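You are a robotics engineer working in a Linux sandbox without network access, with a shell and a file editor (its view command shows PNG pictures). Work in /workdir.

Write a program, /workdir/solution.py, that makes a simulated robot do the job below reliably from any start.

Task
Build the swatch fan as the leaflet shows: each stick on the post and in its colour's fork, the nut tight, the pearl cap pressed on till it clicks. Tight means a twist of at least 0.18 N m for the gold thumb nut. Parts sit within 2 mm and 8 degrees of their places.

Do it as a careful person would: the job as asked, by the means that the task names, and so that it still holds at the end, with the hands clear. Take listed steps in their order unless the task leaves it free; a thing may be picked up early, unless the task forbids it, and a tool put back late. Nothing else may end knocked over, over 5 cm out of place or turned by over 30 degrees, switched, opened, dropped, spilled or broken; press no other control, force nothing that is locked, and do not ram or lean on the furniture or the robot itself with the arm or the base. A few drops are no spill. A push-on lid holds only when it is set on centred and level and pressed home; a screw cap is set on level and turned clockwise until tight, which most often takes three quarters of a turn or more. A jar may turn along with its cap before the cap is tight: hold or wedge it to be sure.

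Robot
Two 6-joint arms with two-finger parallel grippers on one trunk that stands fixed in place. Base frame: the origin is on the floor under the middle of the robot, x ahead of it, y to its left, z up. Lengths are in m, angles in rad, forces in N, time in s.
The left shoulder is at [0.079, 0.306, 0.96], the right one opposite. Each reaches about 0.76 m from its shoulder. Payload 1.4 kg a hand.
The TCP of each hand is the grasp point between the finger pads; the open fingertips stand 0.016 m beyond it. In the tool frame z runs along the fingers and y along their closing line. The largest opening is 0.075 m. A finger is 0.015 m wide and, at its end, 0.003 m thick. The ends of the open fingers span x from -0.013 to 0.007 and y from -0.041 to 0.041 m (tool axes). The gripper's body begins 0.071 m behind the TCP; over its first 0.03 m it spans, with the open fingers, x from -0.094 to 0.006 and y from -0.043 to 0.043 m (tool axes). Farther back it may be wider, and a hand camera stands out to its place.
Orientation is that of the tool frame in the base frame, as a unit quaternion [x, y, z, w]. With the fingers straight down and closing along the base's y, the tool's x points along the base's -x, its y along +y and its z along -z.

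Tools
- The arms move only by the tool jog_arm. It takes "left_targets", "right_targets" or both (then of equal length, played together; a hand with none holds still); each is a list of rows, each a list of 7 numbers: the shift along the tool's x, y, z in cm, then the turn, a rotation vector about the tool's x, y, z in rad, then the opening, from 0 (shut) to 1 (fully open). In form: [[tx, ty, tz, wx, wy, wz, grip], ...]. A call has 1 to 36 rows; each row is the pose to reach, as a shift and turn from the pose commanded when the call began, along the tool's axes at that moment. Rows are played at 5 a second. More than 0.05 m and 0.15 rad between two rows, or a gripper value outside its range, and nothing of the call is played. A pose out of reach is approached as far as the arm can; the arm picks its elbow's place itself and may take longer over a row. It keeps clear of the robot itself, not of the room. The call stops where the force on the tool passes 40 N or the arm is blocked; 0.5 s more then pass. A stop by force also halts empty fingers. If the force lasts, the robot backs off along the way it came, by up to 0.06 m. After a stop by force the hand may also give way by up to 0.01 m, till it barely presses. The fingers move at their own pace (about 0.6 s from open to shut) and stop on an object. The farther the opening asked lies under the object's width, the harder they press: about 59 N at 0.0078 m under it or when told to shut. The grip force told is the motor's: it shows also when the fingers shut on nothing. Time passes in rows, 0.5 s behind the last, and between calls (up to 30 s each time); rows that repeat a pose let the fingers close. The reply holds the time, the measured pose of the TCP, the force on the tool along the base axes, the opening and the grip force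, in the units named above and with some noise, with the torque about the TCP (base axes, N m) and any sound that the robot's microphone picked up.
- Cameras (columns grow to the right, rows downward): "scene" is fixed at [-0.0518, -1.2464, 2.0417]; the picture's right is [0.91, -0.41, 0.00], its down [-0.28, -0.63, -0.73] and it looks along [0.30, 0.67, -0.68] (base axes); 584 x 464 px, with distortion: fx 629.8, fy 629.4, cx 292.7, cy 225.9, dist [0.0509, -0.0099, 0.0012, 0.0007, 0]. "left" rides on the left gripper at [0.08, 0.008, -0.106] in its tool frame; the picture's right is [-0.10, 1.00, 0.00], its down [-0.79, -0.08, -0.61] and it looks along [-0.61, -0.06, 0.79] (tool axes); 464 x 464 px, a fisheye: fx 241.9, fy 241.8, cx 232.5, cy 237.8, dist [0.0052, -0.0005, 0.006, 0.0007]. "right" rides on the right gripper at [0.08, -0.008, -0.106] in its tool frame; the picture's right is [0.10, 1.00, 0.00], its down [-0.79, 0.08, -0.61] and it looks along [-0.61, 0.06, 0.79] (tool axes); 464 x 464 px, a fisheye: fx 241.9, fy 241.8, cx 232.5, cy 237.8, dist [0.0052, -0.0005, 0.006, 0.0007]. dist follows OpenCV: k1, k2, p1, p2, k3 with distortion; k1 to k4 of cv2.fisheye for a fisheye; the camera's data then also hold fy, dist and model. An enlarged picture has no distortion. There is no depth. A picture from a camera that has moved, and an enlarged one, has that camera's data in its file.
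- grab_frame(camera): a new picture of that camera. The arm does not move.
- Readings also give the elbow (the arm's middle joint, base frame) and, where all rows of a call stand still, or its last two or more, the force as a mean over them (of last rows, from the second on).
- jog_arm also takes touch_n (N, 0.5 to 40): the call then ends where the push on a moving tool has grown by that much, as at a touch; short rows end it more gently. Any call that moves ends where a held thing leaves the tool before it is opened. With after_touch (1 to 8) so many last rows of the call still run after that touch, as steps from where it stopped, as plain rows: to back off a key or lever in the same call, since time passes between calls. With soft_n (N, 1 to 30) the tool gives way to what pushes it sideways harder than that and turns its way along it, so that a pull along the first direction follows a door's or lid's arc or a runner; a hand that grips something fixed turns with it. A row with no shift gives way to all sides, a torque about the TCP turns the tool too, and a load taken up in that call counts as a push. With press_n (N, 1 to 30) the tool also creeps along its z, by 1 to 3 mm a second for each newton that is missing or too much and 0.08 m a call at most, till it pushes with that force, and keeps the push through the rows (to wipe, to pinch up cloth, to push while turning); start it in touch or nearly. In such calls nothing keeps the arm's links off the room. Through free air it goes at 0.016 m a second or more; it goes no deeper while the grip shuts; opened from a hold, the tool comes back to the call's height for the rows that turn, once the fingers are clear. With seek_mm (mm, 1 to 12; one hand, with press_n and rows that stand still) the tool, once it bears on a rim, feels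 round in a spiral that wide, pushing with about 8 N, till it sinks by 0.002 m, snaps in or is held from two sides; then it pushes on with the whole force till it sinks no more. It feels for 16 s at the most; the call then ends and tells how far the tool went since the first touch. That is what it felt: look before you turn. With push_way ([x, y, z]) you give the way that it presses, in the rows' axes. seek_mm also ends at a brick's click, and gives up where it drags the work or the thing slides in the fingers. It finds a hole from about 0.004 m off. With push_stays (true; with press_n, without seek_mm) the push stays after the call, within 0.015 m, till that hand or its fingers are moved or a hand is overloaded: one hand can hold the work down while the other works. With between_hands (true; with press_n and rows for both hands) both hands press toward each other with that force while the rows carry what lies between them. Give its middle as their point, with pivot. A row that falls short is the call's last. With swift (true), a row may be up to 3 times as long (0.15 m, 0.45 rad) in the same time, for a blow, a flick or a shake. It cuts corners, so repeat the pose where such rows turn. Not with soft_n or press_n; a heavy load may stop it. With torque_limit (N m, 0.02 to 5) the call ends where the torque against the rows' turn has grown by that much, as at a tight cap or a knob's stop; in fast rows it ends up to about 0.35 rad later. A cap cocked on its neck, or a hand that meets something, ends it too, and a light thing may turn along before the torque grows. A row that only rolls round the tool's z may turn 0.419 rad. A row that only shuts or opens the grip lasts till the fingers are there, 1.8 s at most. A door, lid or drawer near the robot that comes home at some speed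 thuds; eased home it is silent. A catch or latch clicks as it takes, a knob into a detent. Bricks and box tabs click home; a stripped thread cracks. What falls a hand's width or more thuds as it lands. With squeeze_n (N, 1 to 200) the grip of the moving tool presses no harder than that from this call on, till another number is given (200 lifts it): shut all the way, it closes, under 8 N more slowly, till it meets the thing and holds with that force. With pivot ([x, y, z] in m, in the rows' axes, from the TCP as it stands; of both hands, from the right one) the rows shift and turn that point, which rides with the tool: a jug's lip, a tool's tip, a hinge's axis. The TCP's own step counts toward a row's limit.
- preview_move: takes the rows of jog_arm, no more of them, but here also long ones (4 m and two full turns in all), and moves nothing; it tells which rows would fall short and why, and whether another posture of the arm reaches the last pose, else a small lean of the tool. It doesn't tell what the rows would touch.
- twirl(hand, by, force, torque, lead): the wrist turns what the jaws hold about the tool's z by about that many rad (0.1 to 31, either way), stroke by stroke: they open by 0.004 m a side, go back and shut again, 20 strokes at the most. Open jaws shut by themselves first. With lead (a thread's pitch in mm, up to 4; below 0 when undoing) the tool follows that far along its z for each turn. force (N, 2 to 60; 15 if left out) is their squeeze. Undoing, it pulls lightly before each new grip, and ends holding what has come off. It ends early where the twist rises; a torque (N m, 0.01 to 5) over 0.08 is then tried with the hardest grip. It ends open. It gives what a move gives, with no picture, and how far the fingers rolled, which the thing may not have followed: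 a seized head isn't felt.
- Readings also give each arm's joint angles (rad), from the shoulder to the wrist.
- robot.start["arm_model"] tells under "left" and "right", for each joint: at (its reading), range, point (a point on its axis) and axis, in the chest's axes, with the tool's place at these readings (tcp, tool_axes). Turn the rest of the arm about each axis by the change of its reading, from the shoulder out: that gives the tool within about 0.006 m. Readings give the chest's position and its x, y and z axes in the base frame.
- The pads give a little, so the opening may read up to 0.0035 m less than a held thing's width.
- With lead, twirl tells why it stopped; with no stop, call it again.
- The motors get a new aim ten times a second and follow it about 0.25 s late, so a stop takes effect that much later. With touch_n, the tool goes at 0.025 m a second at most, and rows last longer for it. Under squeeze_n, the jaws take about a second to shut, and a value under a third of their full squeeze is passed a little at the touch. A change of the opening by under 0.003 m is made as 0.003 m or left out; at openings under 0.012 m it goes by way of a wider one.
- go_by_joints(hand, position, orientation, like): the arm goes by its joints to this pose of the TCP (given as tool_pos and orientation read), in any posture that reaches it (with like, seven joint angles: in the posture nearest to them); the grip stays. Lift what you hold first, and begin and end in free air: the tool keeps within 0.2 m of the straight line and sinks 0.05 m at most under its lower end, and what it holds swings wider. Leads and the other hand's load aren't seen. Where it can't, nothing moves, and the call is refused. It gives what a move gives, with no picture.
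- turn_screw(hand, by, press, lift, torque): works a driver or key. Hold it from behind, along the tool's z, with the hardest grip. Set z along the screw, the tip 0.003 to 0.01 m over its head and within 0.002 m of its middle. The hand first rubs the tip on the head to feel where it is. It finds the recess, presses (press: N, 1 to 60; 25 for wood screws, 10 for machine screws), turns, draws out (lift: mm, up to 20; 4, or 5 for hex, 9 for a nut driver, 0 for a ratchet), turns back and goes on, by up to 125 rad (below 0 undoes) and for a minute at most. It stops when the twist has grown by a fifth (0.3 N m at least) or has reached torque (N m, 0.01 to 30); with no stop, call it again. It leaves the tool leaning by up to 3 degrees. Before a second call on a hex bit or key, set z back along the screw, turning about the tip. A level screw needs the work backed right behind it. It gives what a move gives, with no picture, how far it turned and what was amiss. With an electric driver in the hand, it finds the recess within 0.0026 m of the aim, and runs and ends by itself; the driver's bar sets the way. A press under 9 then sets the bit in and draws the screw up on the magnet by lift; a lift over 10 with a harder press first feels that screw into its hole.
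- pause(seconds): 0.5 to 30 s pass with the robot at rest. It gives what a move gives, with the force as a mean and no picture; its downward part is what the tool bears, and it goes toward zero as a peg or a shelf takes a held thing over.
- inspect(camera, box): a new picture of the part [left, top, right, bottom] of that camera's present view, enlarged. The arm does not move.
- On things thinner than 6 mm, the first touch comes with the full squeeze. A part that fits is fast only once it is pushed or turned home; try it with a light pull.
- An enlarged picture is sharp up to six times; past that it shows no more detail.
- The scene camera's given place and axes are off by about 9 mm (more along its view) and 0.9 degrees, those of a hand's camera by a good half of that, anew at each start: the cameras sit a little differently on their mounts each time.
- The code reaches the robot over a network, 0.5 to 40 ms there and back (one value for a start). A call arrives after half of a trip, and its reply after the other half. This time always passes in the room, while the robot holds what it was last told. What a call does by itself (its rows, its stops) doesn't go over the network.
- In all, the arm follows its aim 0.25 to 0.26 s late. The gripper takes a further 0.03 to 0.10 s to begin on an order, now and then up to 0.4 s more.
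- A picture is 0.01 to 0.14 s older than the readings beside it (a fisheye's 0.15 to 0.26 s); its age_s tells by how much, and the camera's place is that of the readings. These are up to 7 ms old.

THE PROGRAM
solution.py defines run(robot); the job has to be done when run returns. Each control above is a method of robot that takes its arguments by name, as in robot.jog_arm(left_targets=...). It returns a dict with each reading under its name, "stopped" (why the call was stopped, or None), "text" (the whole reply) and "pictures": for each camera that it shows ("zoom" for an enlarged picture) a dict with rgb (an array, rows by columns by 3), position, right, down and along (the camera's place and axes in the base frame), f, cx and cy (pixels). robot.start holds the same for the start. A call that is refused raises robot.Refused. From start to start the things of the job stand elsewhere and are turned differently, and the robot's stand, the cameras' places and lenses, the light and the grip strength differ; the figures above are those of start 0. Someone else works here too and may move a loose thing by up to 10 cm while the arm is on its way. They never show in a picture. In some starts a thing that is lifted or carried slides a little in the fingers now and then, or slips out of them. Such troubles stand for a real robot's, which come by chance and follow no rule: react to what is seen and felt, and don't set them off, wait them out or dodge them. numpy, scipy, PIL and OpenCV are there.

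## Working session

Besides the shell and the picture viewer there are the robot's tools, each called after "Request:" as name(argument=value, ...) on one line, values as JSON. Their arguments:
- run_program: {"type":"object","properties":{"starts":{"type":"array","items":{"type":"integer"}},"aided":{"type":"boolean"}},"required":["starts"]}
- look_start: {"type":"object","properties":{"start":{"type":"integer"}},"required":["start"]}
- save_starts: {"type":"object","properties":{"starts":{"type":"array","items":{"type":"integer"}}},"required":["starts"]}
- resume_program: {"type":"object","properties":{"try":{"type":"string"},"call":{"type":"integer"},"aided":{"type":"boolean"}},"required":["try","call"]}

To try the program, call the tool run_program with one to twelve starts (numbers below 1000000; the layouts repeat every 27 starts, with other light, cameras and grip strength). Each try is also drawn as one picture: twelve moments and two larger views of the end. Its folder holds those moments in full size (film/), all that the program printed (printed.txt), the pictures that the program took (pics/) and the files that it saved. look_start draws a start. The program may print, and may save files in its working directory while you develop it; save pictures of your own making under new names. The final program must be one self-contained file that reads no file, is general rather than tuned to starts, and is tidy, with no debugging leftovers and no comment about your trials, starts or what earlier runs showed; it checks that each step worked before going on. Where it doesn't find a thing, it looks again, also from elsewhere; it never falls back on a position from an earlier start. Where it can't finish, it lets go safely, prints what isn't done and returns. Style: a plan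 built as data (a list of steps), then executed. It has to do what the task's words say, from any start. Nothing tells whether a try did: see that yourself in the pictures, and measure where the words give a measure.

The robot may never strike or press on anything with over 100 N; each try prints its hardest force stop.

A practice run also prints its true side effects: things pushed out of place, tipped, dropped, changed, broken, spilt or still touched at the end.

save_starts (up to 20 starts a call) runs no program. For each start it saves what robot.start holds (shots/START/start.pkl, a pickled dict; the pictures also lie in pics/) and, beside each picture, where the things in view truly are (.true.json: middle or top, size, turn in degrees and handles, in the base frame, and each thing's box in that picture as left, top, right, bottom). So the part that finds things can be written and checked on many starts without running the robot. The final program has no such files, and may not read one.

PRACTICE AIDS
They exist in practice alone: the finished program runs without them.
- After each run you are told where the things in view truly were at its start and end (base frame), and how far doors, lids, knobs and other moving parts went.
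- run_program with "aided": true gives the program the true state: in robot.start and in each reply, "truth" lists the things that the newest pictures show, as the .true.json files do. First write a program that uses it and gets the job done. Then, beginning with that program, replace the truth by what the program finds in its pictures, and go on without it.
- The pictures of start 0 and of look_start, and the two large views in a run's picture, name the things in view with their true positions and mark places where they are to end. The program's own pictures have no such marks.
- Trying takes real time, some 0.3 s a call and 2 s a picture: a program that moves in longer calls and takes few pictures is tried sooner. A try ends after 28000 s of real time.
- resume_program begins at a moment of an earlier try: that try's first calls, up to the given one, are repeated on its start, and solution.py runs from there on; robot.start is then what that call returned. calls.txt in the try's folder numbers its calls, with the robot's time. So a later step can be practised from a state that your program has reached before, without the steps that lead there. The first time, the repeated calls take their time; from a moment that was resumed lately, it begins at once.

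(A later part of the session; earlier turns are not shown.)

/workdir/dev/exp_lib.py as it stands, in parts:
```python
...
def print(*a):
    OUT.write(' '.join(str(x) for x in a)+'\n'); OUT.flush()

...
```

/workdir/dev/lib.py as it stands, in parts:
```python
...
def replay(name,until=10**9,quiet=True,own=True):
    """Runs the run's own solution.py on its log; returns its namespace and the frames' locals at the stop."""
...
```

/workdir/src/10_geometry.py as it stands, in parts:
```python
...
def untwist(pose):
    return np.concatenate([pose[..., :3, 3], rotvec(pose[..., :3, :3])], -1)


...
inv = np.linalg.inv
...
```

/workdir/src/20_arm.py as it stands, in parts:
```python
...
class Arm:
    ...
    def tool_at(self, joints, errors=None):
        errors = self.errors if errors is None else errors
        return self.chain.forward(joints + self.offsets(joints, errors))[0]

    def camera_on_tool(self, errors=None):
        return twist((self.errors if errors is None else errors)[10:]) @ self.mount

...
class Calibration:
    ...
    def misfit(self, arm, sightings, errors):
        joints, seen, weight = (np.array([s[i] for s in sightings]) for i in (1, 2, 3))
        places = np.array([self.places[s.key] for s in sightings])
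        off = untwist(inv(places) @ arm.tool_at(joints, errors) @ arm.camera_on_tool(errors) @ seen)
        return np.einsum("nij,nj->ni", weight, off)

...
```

View /workdir/m.png

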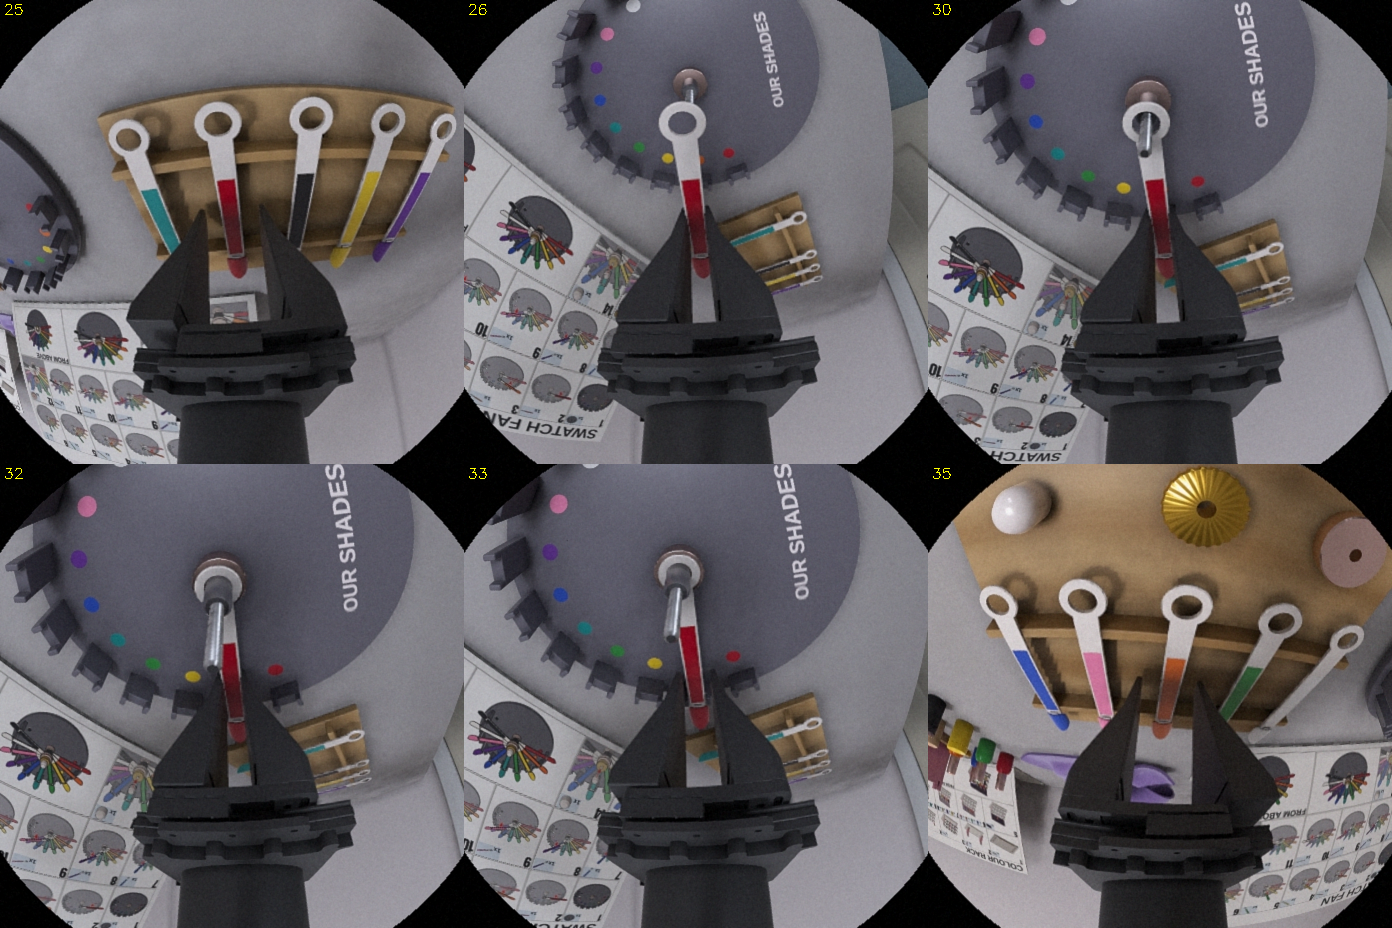

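```bash
cd /workdir/dev && cat > t2.py <<'E'
from lib import *
for run,until in (('012_start6',45),('012_start1',39)):
    ns,loc=replay(run,until-1); job=loc['run']['job']; C=job.calibration
    for arm in job.arms:
        mine=[s for s in C.sightings if s.arm is arm]; m=C.misfit(arm,mine,arm.errors)
        print(arm.side,np.degrees(arm.errors[:6]),arm.errors[6:10],arm.errors[10:]*[1e3,1e3,1e3,57,57,57])
        for s,e in zip(mine,m):
            off=untwist(inv(C.places[s.key])@arm.tool_at(s.joints)@arm.camera_on_tool()@s.seen)*[1e3,1e3,1e3,57,57,57]
            print('  ',s.key,'%.1f'%(e@e),off.round(2),(np.sqrt(np.diag(inv(s.weight.T@s.weight)))*[1e3,1e3,1e3,57,57,57]).round(1))
E
python3 t2.py
```

```text
left [-0.557 -0.641  0.373  2.667  2.65   0.588] [-0.018 -0.013 -0.093 -0.106] [-0.019 -0.054  0.164 -0.251 -0.781 -0.141]
   ('stand', 3) 3.4 [ 0.43  0.09 -0.63  0.12 -0.29  0.05] [0.7 0.5 0.6 0.2 0.2 0.2]
   ('stand', 3) 2.8 [ 0.3  -0.57  0.34 -0.3   0.02 -0.07] [0.5 0.5 0.6 0.3 0.3 0.1]
   ('stand', 3) 3.2 [-0.68  0.01  0.35 -0.2  -0.23  0.  ] [0.5 0.6 0.7 0.3 0.3 0.2]
   ('stand', 3) 2.1 [-0.08 -0.11  0.73  0.   -0.    0.13] [0.5 0.7 0.7 0.2 0.2 0.2]
   ('stand', 3) 11.6 [ 1.17 -0.79  1.67 -0.33 -0.3  -0.22] [0.6 0.7 0.6 0.2 0.2 0.2]
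   ('stick', 2) 10.5 [ 1.79  0.54 -6.75 -0.62 -0.93 -0.15] [1.2 0.6 4.3 8.  1.6 0.4]
   ('stick', 6) 4.6 [ 1.5   1.38 -5.68 -1.05 -1.22 -0.4 ] [1.4 1.3 5.1 6.  1.9 0.5]
   ('stick', 9) 11.5 [ 1.98 -0.67 -7.71  0.91 -1.24  0.18] [1.2 0.6 4.5 8.1 1.7 0.4]
right [ 0.268 -0.462  0.502 -0.519 -1.822 -2.21 ] [-0.005  0.045 -0.111  0.034] [-0.028  0.224  0.223  0.051 -0.678  0.011]
   ('stand', 2) 4.8 [-0.21  0.05 -0.79 -0.49  0.05  0.12] [0.6 0.5 0.7 0.3 0.3 0.2]
   ('stand', 3) 2.9 [-0.53 -0.28 -0.21 -0.18  0.27  0.1 ] [0.7 0.5 0.7 0.2 0.2 0.2]
   ('stand', 3) 22.3 [ 0.17 -1.23  1.99 -0.62  0.29  0.29] [0.5 0.6 0.6 0.2 0.2 0.2]
   ('stand', 3) 29.2 [-0.   -0.63  1.95 -0.51  0.05 -0.59] [0.5 0.8 0.7 0.2 0.2 0.2]
   ('stand', 3) 6.8 [ 0.55  0.31  0.76 -0.44  0.21  0.05] [0.5 0.6 0.6 0.2 0.3 0.2]
   ('stand', 3) 10.0 [-0.56 -0.   -1.58  0.02  0.45 -0.13] [0.7 0.6 0.6 0.2 0.2 0.2]
   ('stand', 3) 21.5 [ 0.16 -1.86 -1.92 -0.23  0.54 -0.11] [0.7 0.6 0.6 0.2 0.2 0.2]
   ('stand', 3) 37.7 [-1.84  0.65  1.88 -0.49  0.73  0.3 ] [0.5 0.5 0.6 0.4 0.4 0.1]
   ('stick', 5) 12.2 [ 3.02 -2.19 -7.78  1.09 -0.94  0.43] [2.1 1.7 5.5 5.1 1.7 0.6]
   ('stick', 8) 4.3 [ 3.2   3.06 -8.1  -1.01  0.57  0.28] [2.9 2.7 7.1 6.  6.2 2.4]
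left [ 1.526 -1.92  -0.585  0.337 -0.159 -2.78 ] [-0.048 -0.095 -0.12  -0.136] [ 0.061  0.075  0.075  0.216 -0.876  0.124]
   ('stand', 2) 5.0 [ 0.11  0.31 -0.03  0.36 -0.01 -0.27] [1.  1.  1.  0.3 0.3 0.3]
   ('stand', 2) 3.7 [-0.75 -0.23 -0.33 -0.06 -0.16  0.04] [0.6 0.6 0.7 0.2 0.2 0.2]
   ('stand', 2) 2.9 [ 0.35  0.08 -0.28  0.27 -0.1  -0.05] [0.7 0.6 0.6 0.2 0.2 0.2]
   ('stand', 2) 1.7 [0.43 0.22 0.43 0.02 0.01 0.06] [0.6 0.7 0.7 0.2 0.2 0.2]
   ('stand', 2) 4.0 [ 0.3  -0.43 -0.04 -0.18  0.17  0.23] [0.5 0.6 0.6 0.2 0.2 0.2]
   ('stand', 2) 2.2 [ 0.27 -0.66  0.11 -0.21 -0.02 -0.01] [0.5 0.6 0.6 0.2 0.2 0.2]
   ('stand', 2) 22.1 [-0.42  0.77  2.02 -0.08 -0.41 -0.16] [0.5 0.7 0.7 0.2 0.2 0.2]
   ('stick', 0) 2.5 [ 4.5  -2.87 -7.06  0.85 -1.05  0.57] [5.2 3.4 8.3 4.9 1.9 0.9]
   ('stick', 2) 3.9 [ 4.26 -0.68 -6.68  0.21 -0.69  0.01] [3.8 0.8 6.  5.8 1.5 0.4]
   ('stick', 4) 3.2 [ 4.   -3.6  -6.02  2.1  -0.65  0.65] [6.  5.5 9.2 4.3 2.2 1.4]
   ('stick', 6) 2.4 [ 4.41  0.61 -7.1  -0.44 -1.15 -0.05] [3.7 0.7 5.9 5.8 1.4 0.4]
   ('stick', 9) 2.0 [ 3.7  -1.39 -5.82  0.26 -0.81  0.28] [4.3 1.7 6.7 5.3 1.6 0.6]
right [-2.035 -1.826  1.003  4.298 -0.9   -2.047] [-0.035 -0.023 -0.006 -0.073] [-0.16   0.2    0.43  -0.325 -0.447 -0.206]
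   ('stand', 2) 4.2 [-0.24 -0.84 -0.08 -0.24  0.09  0.16] [0.6 0.6 0.7 0.2 0.2 0.2]
   ('stand', 2) 1.8 [-0.44 -0.81  0.47  0.02  0.03  0.09] [0.6 0.8 0.7 0.2 0.2 0.2]
   ('stand', 2) 5.2 [ 1.01  0.3   0.2   0.03 -0.06 -0.16] [0.5 0.7 0.7 0.2 0.2 0.2]
   ('stand', 2) 7.1 [-0.91 -0.85  0.49  0.16  0.03  0.02] [0.5 0.7 0.6 0.2 0.2 0.2]
   ('stand', 2) 2.5 [ 0.08  0.08 -0.25 -0.25 -0.05  0.13] [0.5 0.5 0.6 0.2 0.3 0.2]
   ('stand', 2) 6.9 [ 0.84  0.25  0.95  0.03 -0.02 -0.26] [0.6 0.7 0.7 0.2 0.2 0.2]
   ('stand', 2) 6.6 [-0.94  0.92 -0.74 -0.25  0.21  0.16] [0.9 0.6 0.7 0.2 0.2 0.2]
   ('stick', 1) 1.3 [ 4.18  0.87 -5.23 -0.43 -0.1  -0.12] [6.2 1.4 7.9 5.7 2.5 0.6]
   ('stick', 3) 6.6 [-1.14 -0.56  1.67 -1.33  1.54  0.4 ] [6.5 2.6 7.7 5.  1.6 0.7]
   ('stick', 5) 3.7 [ 4.25 -0.72 -5.31  0.7  -0.22  0.13] [5.6 1.1 7.2 5.2 1.5 0.5]
   ('stick', 8) 0.1 [-1.98 -1.24  2.54 -0.97  0.17  0.08] [7.5 4.7 9.5 6.  7.6 3.8]
```

```bash
cd /workdir; ls; ls src dev tools runs; wc -l src/*; cat tools/build.sh; cat src/10_geometry.py
```

```text
__pycache__
dev
m.png
m1.png
pics
runs
shots
solution.py
src
start0
tools
dev:
a1.py
a2.py
a3.py
a4.py
a5.py
a6.py
a7.py
a8.py
base.py
cam.py
e2.py
e3.py
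e4.py
e5.py
e6.py
exp_lib.py
kin.py
lib.py
t1.py
t2.py
v0.py

runs:
003_start1
004_start8
005_start1
006_start1
007_start1
008_start10
008_start19
008_start3
008_start5
009_start25
009_start33
009_start52
009_start6
010_start19
011_start1
011_start25
011_start6
012_start1
012_start6

src:
10_geometry.py
20_arm.py
30_vision.py
40_models.py
60_job.py
90_dev.py

tools:
build.sh
mont.py
pics.py
plane.py
plot.py
  164 src/10_geometry.py
  220 src/20_arm.py
  271 src/30_vision.py
  272 src/40_models.py
  390 src/60_job.py
   27 src/90_dev.py
 1344 total
#!/bin/bash
cd /workdir
if [ "$1" = final ]; then cat src/[1-8]*.py | grep -v '^ *note(' > solution.py; else cat src/[1-9]*.py > solution.py; fi
python3 -m py_compile solution.py && wc -l solution.py
"""Builds the swatch fan: ten sticks in their forks, hub cover, thumb nut, pearl cap.

The hands' cameras do all the measuring.  Every sighting of the fingertips, the
stand or a stick also calibrates the arms, so moves are planned in true
coordinates and then corrected by sight.  Lengths are in m, angles in rad.
"""
from collections import namedtuple

import cv2
import numpy as np
from scipy import ndimage
from scipy.spatial import cKDTree
from scipy.spatial.transform import Rotation

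MM = 1e-3
DEG = np.pi / 180
TABLE = 0.74
TABLE_FRONT = 0.28


class Trouble(Exception):
    """A step did not work out; it may be tried again."""


# ---------------------------------------------------------------- geometry

def norm(v):
    return np.linalg.norm(v, axis=-1)


def unit(v):
    return v / np.maximum(norm(v), 1e-12)[..., None]


def wrap(angle):
    return (angle + np.pi) % (2 * np.pi) - np.pi


def heading(angle):
    return np.stack([np.cos(angle), np.sin(angle), np.zeros_like(angle)], -1)


def grid(*axes):
    """All combinations of the values given for each axis, one to a row."""
    return np.stack(np.meshgrid(*axes, indexing="ij"), -1).reshape(-1, len(axes))


def span(half, step):
    count = int(round(half / step))
    return np.arange(-count, count + 1) * step


def rot(vector):
    vector = np.array(vector, float)
    return Rotation.from_rotvec(vector.reshape(-1, 3)).as_matrix().reshape(vector.shape + (3,))


def rotvec(matrix):
    return Rotation.from_matrix(matrix.reshape(-1, 3, 3)).as_rotvec().reshape(matrix.shape[:-1])


def frame(rotation, place=(0, 0, 0)):
    place = np.asarray(place, float)
    pose = np.zeros(np.broadcast_shapes(rotation.shape[:-2], place.shape[:-1]) + (4, 4))
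    pose[..., :3, :3], pose[..., :3, 3], pose[..., 3, 3] = rotation, place, 1
    return pose


def shift(x=0.0, y=0.0, z=0.0):
    return frame(np.eye(3), (x, y, z))


def turn(axis, angle, place=(0, 0, 0)):
    return frame(rot(np.multiply.outer(angle, np.eye(3)["xyz".index(axis)])), place)


def twist(vector):
    """The pose of six numbers: a shift and a rotation vector."""
    return frame(rot(vector[..., 3:]), vector[..., :3])


def untwist(pose):
    return np.concatenate([pose[..., :3, 3], rotvec(pose[..., :3, :3])], -1)


def gap(start, goal):
    """Shift and rotation vector from one pose to another, along the base's axes."""
    turned = goal[..., :3, :3] @ np.swapaxes(start[..., :3, :3], -1, -2)
    return np.concatenate([goal[..., :3, 3] - start[..., :3, 3], rotvec(turned)], -1)


def carry(pose, points):
    return np.asarray(points, float) @ np.swapaxes(pose[..., :3, :3], -1, -2) + (
        pose[:3, 3] if pose.ndim == 2 else pose[..., None, :3, 3])


def yaw_of(pose):
    return np.arctan2(pose[1, 0], pose[0, 0])


def tilt_of(pose):
    return np.arccos(np.clip(pose[2, 2], -1, 1))


def raised(pose, height):
    return shift(z=height) @ pose


def downward(place, yaw, pitch=0.0):
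    """Tool pose with the fingers down, the camera looking along yaw, the tips swung ahead by pitch."""
    return turn("z", yaw, place) @ turn("y", np.pi - pitch)


inv = np.linalg.inv


class Chain:
    """An arm's joints as the readings tell them."""

    MOVING = [0, 1, 3, 4, 5, 6]

    def __init__(self, start, side):
        model = start["arm_model"][side]
        chest = frame(np.array(start["chest axes"]).T, start["chest position"])
        self.home = np.array(model["at"])[self.MOVING]
        self.low, self.high = np.array(model["range"])[self.MOVING].T
        self.points = carry(chest, model["point"])[self.MOVING]
        self.axes = unit(np.array(model["axis"])[self.MOVING] @ chest[:3, :3].T)
        self.tool = twist(untwist(chest @ frame(np.array(model["tool_axes"]).T, model["tcp"])))

    def forward(self, joints):
        """Tool pose and Jacobian, for one set of joint angles or many."""
        turns = rot((joints - self.home)[..., None] * self.axes)
        links = frame(turns, self.points - np.einsum("...ij,...j->...i", turns, self.points))
        for j in range(1, 6):
            links[..., j, :, :] = links[..., j - 1, :, :] @ links[..., j, :, :]
        pose = links[..., 5, :, :] @ self.tool
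        axes = np.einsum("...ij,...j->...i", links[..., :3, :3], self.axes)
        points = np.einsum("...ij,...j->...i", links[..., :3, :3], self.points) + links[..., :3, 3]
        columns = np.concatenate([np.cross(axes, pose[..., None, :3, 3] - points), axes], -1)
        return pose, np.swapaxes(columns, -1, -2)

    def bearing(self, place):
        """Direction of a place as seen from the first joint."""
        return np.arctan2(place[..., 1] - self.points[0, 1], place[..., 0] - self.points[0, 0])

    def inverse(self, goal):
        """Joint angles for the goal, and whether they get there."""
        joints = np.broadcast_to(self.home, goal.shape[:-2] + (6,)).copy()
        for _ in range(25):
            pose, jacobian = self.forward(joints)
            error = gap(pose, goal)
            if np.abs(error).max() < 1e-6:
                break
            across = np.swapaxes(jacobian, -1, -2)
            step = (across @ np.linalg.solve(jacobian @ across + 1e-5 * np.eye(6), error[..., None]))[..., 0]
            joints += step * (0.5 / np.maximum(np.abs(step).max(-1, keepdims=True), 0.5))
            joints[..., 2] = np.maximum(joints[..., 2], 0.3)
        return joints, np.abs(error).max(-1) < 1e-3

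    def room(self, joints):
        """How far the joints are from their stops and the elbow from stretching, in rad."""
        to_stops = np.minimum(joints - self.low, self.high - joints).min(-1)
        return np.minimum(to_stops, (joints[..., 2] - 0.45) / 2)
```

```bash
cd /workdir; cat src/20_arm.py
```

```text
# ---------------------------------------------------------------- arms

FULL_OPENING = 75 * MM
TIP = 16 * MM
TRAVEL = TABLE + 112 * MM
SHAKE = np.array([0.006, 0.013, -0.013, 0.013, 0.013, 0.013])


class Arm:
    """One arm with its hand and camera.  Poses given and taken are true ones.

    errors holds what calibration finds: six joint offsets, the sag of four
    joints per metre of lever, and the twist of the camera on its mount.
    """

    def __init__(self, robot, side):
        self.robot, self.side = robot, side
        self.sign = 1 if side == "left" else -1
        self.chain = Chain(robot.start, side)
        self.errors = np.zeros(16)
        self.bias = np.zeros(6)
        self.opening = FULL_OPENING
        self.take(robot.start)
        self.aim = self.joints
        self.given_mount = inv(self.chain.forward(self.joints)[0]) @ given_pose(robot.start["pictures"][side])
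        self.mount = self.given_mount
        self.mount_weight = np.diag(1 / np.repeat([5 * MM, 0.5 * DEG], 3))
        self.gain = np.ones(3)
        self.parked = False

    def take(self, reply):
        self.reply = reply
        place = reply[self.side + "_tool_pos"]
        angles = np.array(reply[self.side + "_joint angles"])[Chain.MOVING]
        self.joints = self.chain.inverse(frame(self.chain.forward(angles)[0][:3, :3], place))[0]
        self.width = reply[self.side + "_gripper_width"]

    def offsets(self, joints, errors):
        pose, jacobian = self.chain.forward(joints)
        middle = pose[..., :3, :3] @ [-0.04, 0, -0.1]
        lever = jacobian[..., 2, :] + np.cross(np.swapaxes(jacobian[..., 3:, :], -1, -2), middle[..., None, :])[..., 2]
        return errors[:6] + np.r_[0, errors[6:10], 0] * (lever - [0, 0.35, -0.3, 0, 0, 0])

    def tool_at(self, joints, errors=None):
        errors = self.errors if errors is None else errors
        return self.chain.forward(joints + self.offsets(joints, errors))[0]

    def camera_on_tool(self, errors=None):
        return twist((self.errors if errors is None else errors)[10:]) @ self.mount

    @property
    def pose(self):
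        return self.tool_at(self.joints)

    @property
    def aimed(self):
        return self.tool_at(self.aim - self.bias)

    def solve(self, goals):
        """Motor angles for the goals, and the room that they leave (negative: out of reach)."""
        joints, found = self.chain.inverse(goals)
        joints = joints - self.offsets(joints - self.offsets(joints, self.errors), self.errors)
        return joints, np.where(found, self.chain.room(joints), -1.0)

    def room(self, goals):
        return self.solve(goals)[1]

    def play(self, path, opening=None, **options):
        """Plays a path of motor angles.  Returns why it was stopped, or None."""
        self.parked = False
        self.opening = self.opening if opening is None else opening
        grip = float(np.clip(self.opening / FULL_OPENING, 0, 1))
        for first in range(0, len(path), 36):
            part = np.array(path[first:first + 36])
            steps = untwist(inv(self.chain.forward(self.aim)[0]) @ self.chain.forward(part)[0])
            rows = [row + [grip] for row in (steps * np.repeat([100, 1], 3)).tolist()]
            self.take(self.robot.jog_arm(**{self.side + "_targets": rows}, **options))
            self.aim = part[-1]
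            if self.reply["stopped"] or "press_n" in options:
                self.aim = self.joints
                if self.reply["stopped"]:
                    return self.reply["stopped"]
        return None

    def follow(self, goals):
        joints, room = self.solve(goals)
        if room.min() < 0:
            raise Trouble(f"the {self.side} arm does not reach there")
        return list(joints + self.bias)

    def line(self, goal, step=25 * MM, start=None):
        """The path along a straight line."""
        start = self.aimed if start is None else start
        way = gap(start, goal)
        count = int(max(norm(way[:3]) / step, norm(way[3:]) / min(0.12, 12 * step))) + 1
        parts = np.arange(1, count + 1)[:, None] / count * way
        return self.follow(frame(rot(parts[:, 3:]) @ start[:3, :3], start[:3, 3] + parts[:, :3]))

    def arc(self, goal):
        """The path on which all joints move evenly."""
        end = self.follow(goal[None])[0]
        poses = self.chain.forward(np.linspace(self.aim, end, 21))[0]
        steps = gap(poses[:-1], poses[1:])
        count = int(20 * max(norm(steps[:, :3]).max() / 0.04, norm(steps[:, 3:]).max() / 0.135)) + 1
        return list(np.linspace(self.aim, end, count + 1)[1:])

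    @staticmethod
    def calmed(path):
        """The path with a dying tremble at its end, which works the joints' friction off."""
        return path + [path[-1] + SHAKE * (1 - k / 8) * (-1) ** k for k in range(8)] + [path[-1]]

    def go(self, path, opening=None):
        stopped = self.play(path, opening)
        if stopped:
            raise Trouble(f"the {self.side} arm was stopped: {stopped}")

    def move(self, goal, opening=None, step=25 * MM):
        path = self.line(goal, step)
        self.go(path + path[-1:], opening)

    def settle(self, goal, opening=None, step=12 * MM):
        """Moves to the goal precisely."""
        self.go(self.calmed(self.line(goal, step)), opening)
        self.bias = np.clip(self.bias + 0.25 * (self.aim - self.bias - self.joints), -0.03, 0.03)

    def rise(self, height=TRAVEL):
        """Straight up to the height, as far as the arm reaches."""
        start = self.aimed
        for part in (1.0, 0.8, 0.6, 0.4):
            lift = part * (height - start[2, 3])
            if lift > 4 * MM and self.room(raised(start, lift)) > 0.01:
                self.go(self.line(raised(start, lift)))
                return

    def travel(self, goal, opening=None):
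        """Up, over everything on the table, and down to the goal."""
        self.rise()
        over = raised(goal, max(TRAVEL - goal[2, 3], 0))
        if self.room(over) < 0.01:
            over = raised(goal, max(TRAVEL - 15 * MM - goal[2, 3], 0))
        path = self.arc(over)
        if over[2, 3] > goal[2, 3] + MM:
            path += self.line(goal, start=over)
        self.go(path + path[-1:] * 2, opening)

    def park(self):
        if not self.parked:
            self.travel(downward((0.27, 0.42 * self.sign, TABLE + 0.19), 0.3 * self.sign))
            self.parked = True

    def grip(self, opening):
        self.go([self.aim] * 3, opening)

    def look(self, at=None, size=None):
        """A picture; with a place and a size, an enlarged one of that much around it."""
        if at is None:
            return View(self.robot.grab_frame(camera=self.side)["pictures"][self.side], self)
        lens = Lens(self.robot.start["pictures"][self.side])
        point = carry(inv(self.pose @ self.camera_on_tool()), at)
        half = np.clip(lens.focal[0] * size / 2 / norm(point), 39, 150)
        middle = np.clip(lens.project(point), half, lens.size - half)
        box = [int(v) for v in np.r_[middle - half, middle + half]]
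        return View(self.robot.inspect(camera=self.side, box=box)["pictures"]["zoom"], self)


Sighting = namedtuple("Sighting", "arm joints seen weight key")


class Calibration:
    """Fits both arms' errors to sightings of things that lie level at a known height."""

    SPREAD = np.r_[np.full(6, 2.5 * DEG), np.full(4, 0.1)]
    PLAY = np.repeat([0.5 * MM, 0.1 * DEG], 3)

    def __init__(self, arms):
        self.arms, self.sightings, self.places = arms, [], {}

    def add(self, view, fit, key, height):
        """Sightings with the same key show a thing that has not moved in between."""
        spread = inv(fit.information + np.eye(6)) + np.diag(self.PLAY ** 2)
        weight = np.linalg.cholesky(inv(spread)).T
        self.sightings.append(Sighting(view.arm, view.joints, inv(view.camera) @ fit.pose, weight, key))
        self.places.setdefault(key, turn("z", yaw_of(fit.pose), (*fit.pose[:2, 3], height)))

    def misfit(self, arm, sightings, errors):
        joints, seen, weight = (np.array([s[i] for s in sightings]) for i in (1, 2, 3))
        places = np.array([self.places[s.key] for s in sightings])
        off = untwist(inv(places) @ arm.tool_at(joints, errors) @ arm.camera_on_tool(errors) @ seen)
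        return np.einsum("nij,nj->ni", weight, off)

    def solve(self, rounds=3):
        keys = {key: 32 + 3 * i for i, key in enumerate(self.places)}
        size = 32 + 3 * len(keys)
        for done in range(rounds):
            normal, slope = np.eye(size), np.zeros(size)
            for first, arm in zip((0, 16), self.arms):
                own = slice(first, first + 16)
                prior = np.diag(np.r_[1 / self.SPREAD, np.zeros(6)])
                prior[10:, 10:] = arm.mount_weight
                normal[own, own] += prior.T @ prior
                slope[own] += prior.T @ prior @ arm.errors
                mine = [s for s in self.sightings if s.arm is arm]
                if not mine:
                    continue
                misfit = self.misfit(arm, mine, arm.errors)
                rates = np.stack([self.misfit(arm, mine, arm.errors + nudge) - misfit
                                  for nudge in 1e-6 * np.eye(16)], -1) * 1e6
                for sighting, off, rate in zip(mine, misfit, rates):
                    columns = np.r_[first:first + 16, keys[sighting.key]:keys[sighting.key] + 3]
                    rate = np.hstack([rate, -sighting.weight[:, [0, 1, 5]]])
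                    trust = 1 / (1 + off @ off / 16) if done else 1.0
                    normal[np.ix_(columns, columns)] += trust * rate.T @ rate
                    slope[columns] += trust * rate.T @ off
            step = -np.linalg.solve(normal, slope)
            for first, arm in zip((0, 16), self.arms):
                arm.errors = arm.errors + step[first:first + 16]
            for key, first in keys.items():
                self.places[key] = self.places[key] @ turn("z", step[first + 2], (*step[first:first + 2], 0))
```

```bash
cd /workdir; cat src/30_vision.py
```

```text
# ---------------------------------------------------------------- pictures

GREY = 160.0
Fit = namedtuple("Fit", "pose information support count")


def given_pose(picture):
    axes = np.array([picture["right"], picture["down"], picture["along"]]).T
    return twist(untwist(frame(axes, picture["position"])))


def sample(image, pixels):
    flat = pixels.reshape(-1, 2).astype(np.float32)
    padded = np.vstack([flat, np.zeros((1024 - len(flat) % 1024, 2), np.float32)]).reshape(-1, 1024, 2)
    values = cv2.remap(image, padded, None, cv2.INTER_LINEAR, borderMode=cv2.BORDER_REPLICATE)
    return values.reshape(-1, *image.shape[2:])[:len(flat)].reshape(pixels.shape[:-1] + image.shape[2:])


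def blur(image, sigma):
    return cv2.GaussianBlur(image, (0, 0), sigma)


class Lens:
    def __init__(self, picture):
        self.focal = np.array([picture["f"], picture.get("fy", picture["f"])], float)
        self.centre = np.array([picture["cx"], picture["cy"]], float)
        self.size = np.array(picture["rgb"].shape[1::-1]) - 1.0
        self.fisheye = picture.get("model") == "fisheye"
        self.bend = np.r_[picture["dist"][::-1], 1] if self.fisheye else None

    def project(self, points):
        """Pixels of points in the camera's frame."""
        if self.fisheye:
            radius = norm(points[..., :2]) + 1e-12
            angle = np.arctan2(radius, points[..., 2])
            scale = angle * np.polyval(self.bend, angle ** 2) / radius
        else:
            scale = 1 / np.maximum(points[..., 2], 1e-4)
        return points[..., :2] * scale[..., None] * self.focal + self.centre

    def shows(self, points):
        pixels = self.project(points)
        return ((pixels > 3) & (pixels < self.size - 3)).all(-1) & (points[..., 2] > 0.5 * norm(points))


class View:
    """A picture from a hand's camera, balanced so that the table is a plain grey."""

    def __init__(self, picture, arm):
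        self.arm, self.lens, self.width = arm, Lens(picture), arm.width
        self.raw = picture["rgb"].astype(np.float32)
        plain = given_pose(picture)
        if self.lens.fisheye:
            self.joints = arm.chain.inverse(plain @ inv(arm.given_mount))[0]
            self.aside = np.eye(4)
        else:
            ahead = frame((arm.chain.forward(arm.joints)[0] @ arm.given_mount)[:3, :3], plain[:3, 3])
            self.joints = arm.chain.inverse(ahead @ inv(arm.given_mount))[0]
            self.aside = inv(ahead) @ plain
        self.calibrated = None

    def update(self):
        if self.calibrated is not self.arm.errors:
            self.calibrated = self.arm.errors
            self.tool_pose = self.arm.tool_at(self.joints)

    @property
    def tool(self):
        self.update()
        return self.tool_pose

    @property
    def camera(self):
        return self.tool @ self.arm.camera_on_tool() @ self.aside

    @property
    def eye(self):
        return self.camera[:3, 3]

    @property
    def image(self):
        return self.raw * self.arm.gain.astype(np.float32)

    def pixels(self, points):
        return self.lens.project(carry(inv(self.camera), points))

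    def sees(self, points):
        """Which points are in the picture and not behind the gripper."""
        to_tool = inv(self.tool)
        local, eye = carry(to_tool, points), carry(to_tool, self.eye)
        part = (eye[0] - 7 * MM) / np.maximum(eye[0] - local[..., 0], 1e-6)
        y, z = np.moveaxis((eye + (local - eye) * part[..., None])[..., 1:], -1, 0)
        outer = self.width / 2 + np.interp(z, np.array([-50, -12, 15]) * MM, np.array([27, 9, 4.5]) * MM)
        hidden = (z < -58 * MM) & (np.abs(y) < outer + 10 * MM)
        for side in (-1, 1):
            inner = side * eye[1] + (self.width / 2 - side * eye[1]) * (1 - 4.7 * (TIP - z))
            inner = np.minimum(inner, self.width / 2) - 1.2 * MM
            hidden |= (z < TIP + 1.5 * MM) & (side * y > inner) & (side * y < outer)
        return self.lens.shows(carry(inv(self.camera), points)) & ~(hidden & (part < 1))

    def plan_view(self, area, height):
        """The picture laid onto a level plane, and where it shows that plane."""
        points = area.points(height)
        return sample(blur(self.image, 0.5), self.pixels(points)), self.sees(points)

    def balance(self):
        """Sets this camera's gain from the bare table in the picture."""
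        points = grid(np.arange(TABLE_FRONT + 0.02, 0.6, 0.005), self.eye[1] + span(0.25, 0.005), [TABLE])
        colours = sample(blur(self.raw, 1.5), self.pixels(points[self.sees(points)])) + 1
        tint = colours / colours.mean(1, keepdims=True)
        plain = colours[norm(tint - np.median(tint, 0)) < np.percentile(norm(tint - np.median(tint, 0)), 50)]
        bright = plain.mean(1)
        self.arm.gain = GREY / plain[(bright >= np.percentile(bright, 50)) & (bright <= np.percentile(bright, 85))].mean(0)


class Area:
    """A rectangle of the table, cut into square cells."""

    def __init__(self, xs, ys, cell):
        self.xs, self.ys, self.cell = np.arange(*xs, cell), np.arange(*ys, cell), cell

    def points(self, height):
        return grid(self.xs, self.ys, [height]).reshape(len(self.xs), len(self.ys), 3)

    def kernel_points(self, radius):
        steps = span(radius, self.cell)
        return np.meshgrid(steps, steps, indexing="ij")

    def peaks(self, score, count, apart):
        """The best places of a score map, with their cells."""
        score, found = score.copy(), []
        for _ in range(count):
            i, j = np.unravel_index(score.argmax(), score.shape)
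            found.append((np.array([self.xs[i], self.ys[j]]), (i, j)))
            score[np.hypot(self.xs[:, None] - self.xs[i], self.ys - self.ys[j]) < apart] = -np.inf
        return found


def correlate(image, kernel):
    return cv2.filter2D(image.astype(np.float32), -1, kernel.astype(np.float32), borderType=cv2.BORDER_CONSTANT)


# A model is a function of the eye's place in the thing's own frame.  It gives
# the edges to be seen from there, a row for each sample: its point, the way out
# of the thing, the way along the edge, the colour inside less the colour outside
# (zero: unknown), and a weight.

def edges(points, outward, along, contrast, weight=1.0):
    points = np.asarray(points, float)
    parts = [np.broadcast_to(np.asarray(part, float), points.shape) for part in (outward, along, contrast)]
    return np.hstack([points, *parts, np.broadcast_to(np.reshape(weight, (-1, 1)), (len(points), 1))])


def circle(middle, radius, count, contrast, weight=1.0):
    angles = (np.arange(count) + 0.5) * 2 * np.pi / count
    return edges(middle + radius * heading(angles), heading(angles), heading(angles + np.pi / 2), contrast, weight)


def straight(start, end, count, outward, contrast, weight=1.0):
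    """A straight edge; its ends are given in mm."""
    points = np.linspace(start, end, count) * MM
    return edges(points, outward, unit(np.subtract(end, start)), contrast, weight)


def placed(pose, model_edges):
    moved = model_edges.copy()
    moved[:, :3] = carry(pose, model_edges[:, :3])
    moved[:, 3:9] = (model_edges[:, 3:9].reshape(-1, 3) @ pose[:3, :3].T).reshape(-1, 6)
    return moved


def behind(points, eye, pose, xs, half_width):
    """Which points a flat rectangle, lying in the pose's xy plane, hides from the eye."""
    local, eye = carry(inv(pose), points), carry(inv(pose), eye)
    under = local[:, 2] * np.sign(eye[2]) < -0.6 * MM
    hit = eye + (local - eye) * (eye[2] / np.where(under, eye[2] - local[:, 2], 1))[:, None]
    return under & (hit[:, 0] > xs[0]) & (hit[:, 0] < xs[1]) & (np.abs(hit[:, 1]) < half_width)


def visible_edges(view, model, pose, masked=True):
    found = model(carry(inv(pose), view.eye))
    return found[view.sees(carry(pose, found[:, :3]))] if masked else found


def search(view, model, pose, offsets, depth, masked=True, most=90):
    """The pose, of those offset from the given one, whose edges have most of their contrast, and that share."""
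    found = visible_edges(view, model, pose, masked)
    if len(found) < 8:
        return pose, 0.0
    found = found[np.linspace(0, len(found) - 1, min(most, len(found))).astype(int)]
    size = depth * view.lens.focal[0] / norm(view.eye - pose[:3, 3])
    image = blur(view.image, max(0.4 * size, 0.5))
    poses = pose @ twist(offsets)
    seen = inv(view.camera) @ poses
    inside, outside = (sample(image, view.lens.project(carry(seen, found[:, :3] + side * depth * found[:, 3:6])))
                       for side in (-1, 1))
    contrast, step = found[:, 9:12], inside - outside
    along = (step * unit(contrast)).sum(-1)
    stray = norm(step - along[..., None] * unit(contrast))
    share = np.clip((along - 0.5 * stray) / (0.5 * norm(contrast) + 1e-6), -0.3, 1)
    share = np.where(norm(contrast) > 0, share, np.minimum(norm(step) / 30, 1))
    scores = share @ found[:, 12] / found[:, 12].sum()
    return poses[scores.argmax()], scores.max()


def trace(image, lens, seen, found, reach):
    """For each edge sample: the edge's pixel in the picture, its normal, and how clear it is."""
    points = carry(seen, found[:, :3])
    pixels = lens.project(points)
    outward, along = (lens.project(points + 1e-4 * found[:, i:i + 3] @ seen[:3, :3].T) - pixels for i in (3, 6))
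    along = unit(along)
    normal = along[:, ::-1] * [1, -1]
    normal *= np.where((normal * outward).sum(1) < 0, -1, 1)[:, None]
    steps = span(reach + 2, 0.5)
    lines = pixels[:, None] + steps[:, None] * normal[:, None]
    profile = sum(sample(image, lines + side * along[:, None]) for side in (-0.8, 0, 0.8)) / 3
    slope = -2 * ndimage.gaussian_filter1d(profile, 1.2, axis=1, order=1, mode="nearest")
    contrast = found[:, 9:12]
    slope = np.where(norm(contrast)[:, None] > 0, (slope * unit(contrast)[:, None]).sum(-1), norm(slope))
    peak = (slope[:, 1:-1] >= slope[:, :-2]) & (slope[:, 1:-1] > slope[:, 2:])
    merit = np.where(peak, np.minimum(slope[:, 1:-1], 40), 0) * np.exp(-(steps[1:-1] / reach) ** 2 / 2)
    rows, best = np.arange(len(found)), merit.argmax(1) + 1
    before, top, after = (slope[rows, best + i] for i in (-1, 0, 1))
    distance = steps[best] + np.clip(0.25 * (before - after) / np.minimum(before - 2 * top + after, -1e-6), -0.5, 0.5)
    clear = np.clip((top - 2.5) / 12, 0, 1) * (merit.max(1) > 0)
    return pixels + distance[:, None] * normal, normal, clear


def refine(views, model, pose, spread, reach=3 * MM, expected=None, masked=True):
    """Fits a model to the edges in the views.  spread tells how far it may be from the expected pose."""
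    expected = pose if expected is None else expected
    prior = np.diag(1 / np.asarray(spread) ** 2)
    images, cameras = [view.image for view in views], [inv(view.camera) for view in views]
    information, support, count = np.zeros((6, 6)), 0.0, 0
    for shrink in (1.0, 0.7, 0.45, 0.3, 0.2, 0.2):
        traces = []
        for view, image, to_camera in zip(views, images, cameras):
            found = visible_edges(view, model, pose, masked)
            scale = view.lens.focal[0] / norm(view.eye - pose[:3, 3])
            pixels = max(shrink * reach * scale, 1.3, 0.4 * MM * scale)
            if len(found) > 3:
                traces.append((view.lens, to_camera, found, pixels, max(0.35, 0.15 * MM * scale),
                               *trace(image, view.lens, to_camera @ pose, found, pixels)))
        if not traces:
            return Fit(pose, np.zeros((6, 6)), 0.0, 0)
        for _ in range(3):
            information, slope, good, total, count = np.zeros((6, 6)), np.zeros(6), 0.0, 0.0, 0
            nudged = pose @ twist(np.vstack([np.zeros(6), 1e-6 * np.eye(6)]))
            for lens, to_camera, found, pixels, noise, target, normal, clear in traces:
                off = ((lens.project(carry(to_camera @ nudged, found[:, :3])) - target) * normal).sum(-1)
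                rate, off = (off[1:] - off[0]).T * 1e6, off[0]
                weight = clear * found[:, 12] / (1 + (off / (0.45 * pixels)) ** 2) ** 2 / (2 * noise) ** 2
                information += rate.T @ (rate * weight[:, None])
                slope += rate.T @ (weight * off)
                near = (clear > 0.1) & (np.abs(off) < 2.2 * noise)
                good, total, count = good + found[near, 12].sum(), total + found[:, 12].sum(), count + near.sum()
            step = np.linalg.solve(information + prior, slope + prior @ untwist(inv(expected) @ pose))
            pose, support = pose @ twist(-step), good / total
    return Fit(pose, information, support, count)


def spread(xy, z, tilt, yaw):
    """Allowed errors of a pose, from mm and degrees."""
    return np.r_[np.array([xy, xy, z]) * MM, np.array([tilt, tilt, yaw]) * DEG]


def nudges(xy, z=(0,), yaw=(0,)):
    """Offsets for a search, from mm and degrees."""
    return grid(xy, xy, z, [0], [0], yaw) * np.repeat([MM, DEG], 3)
```

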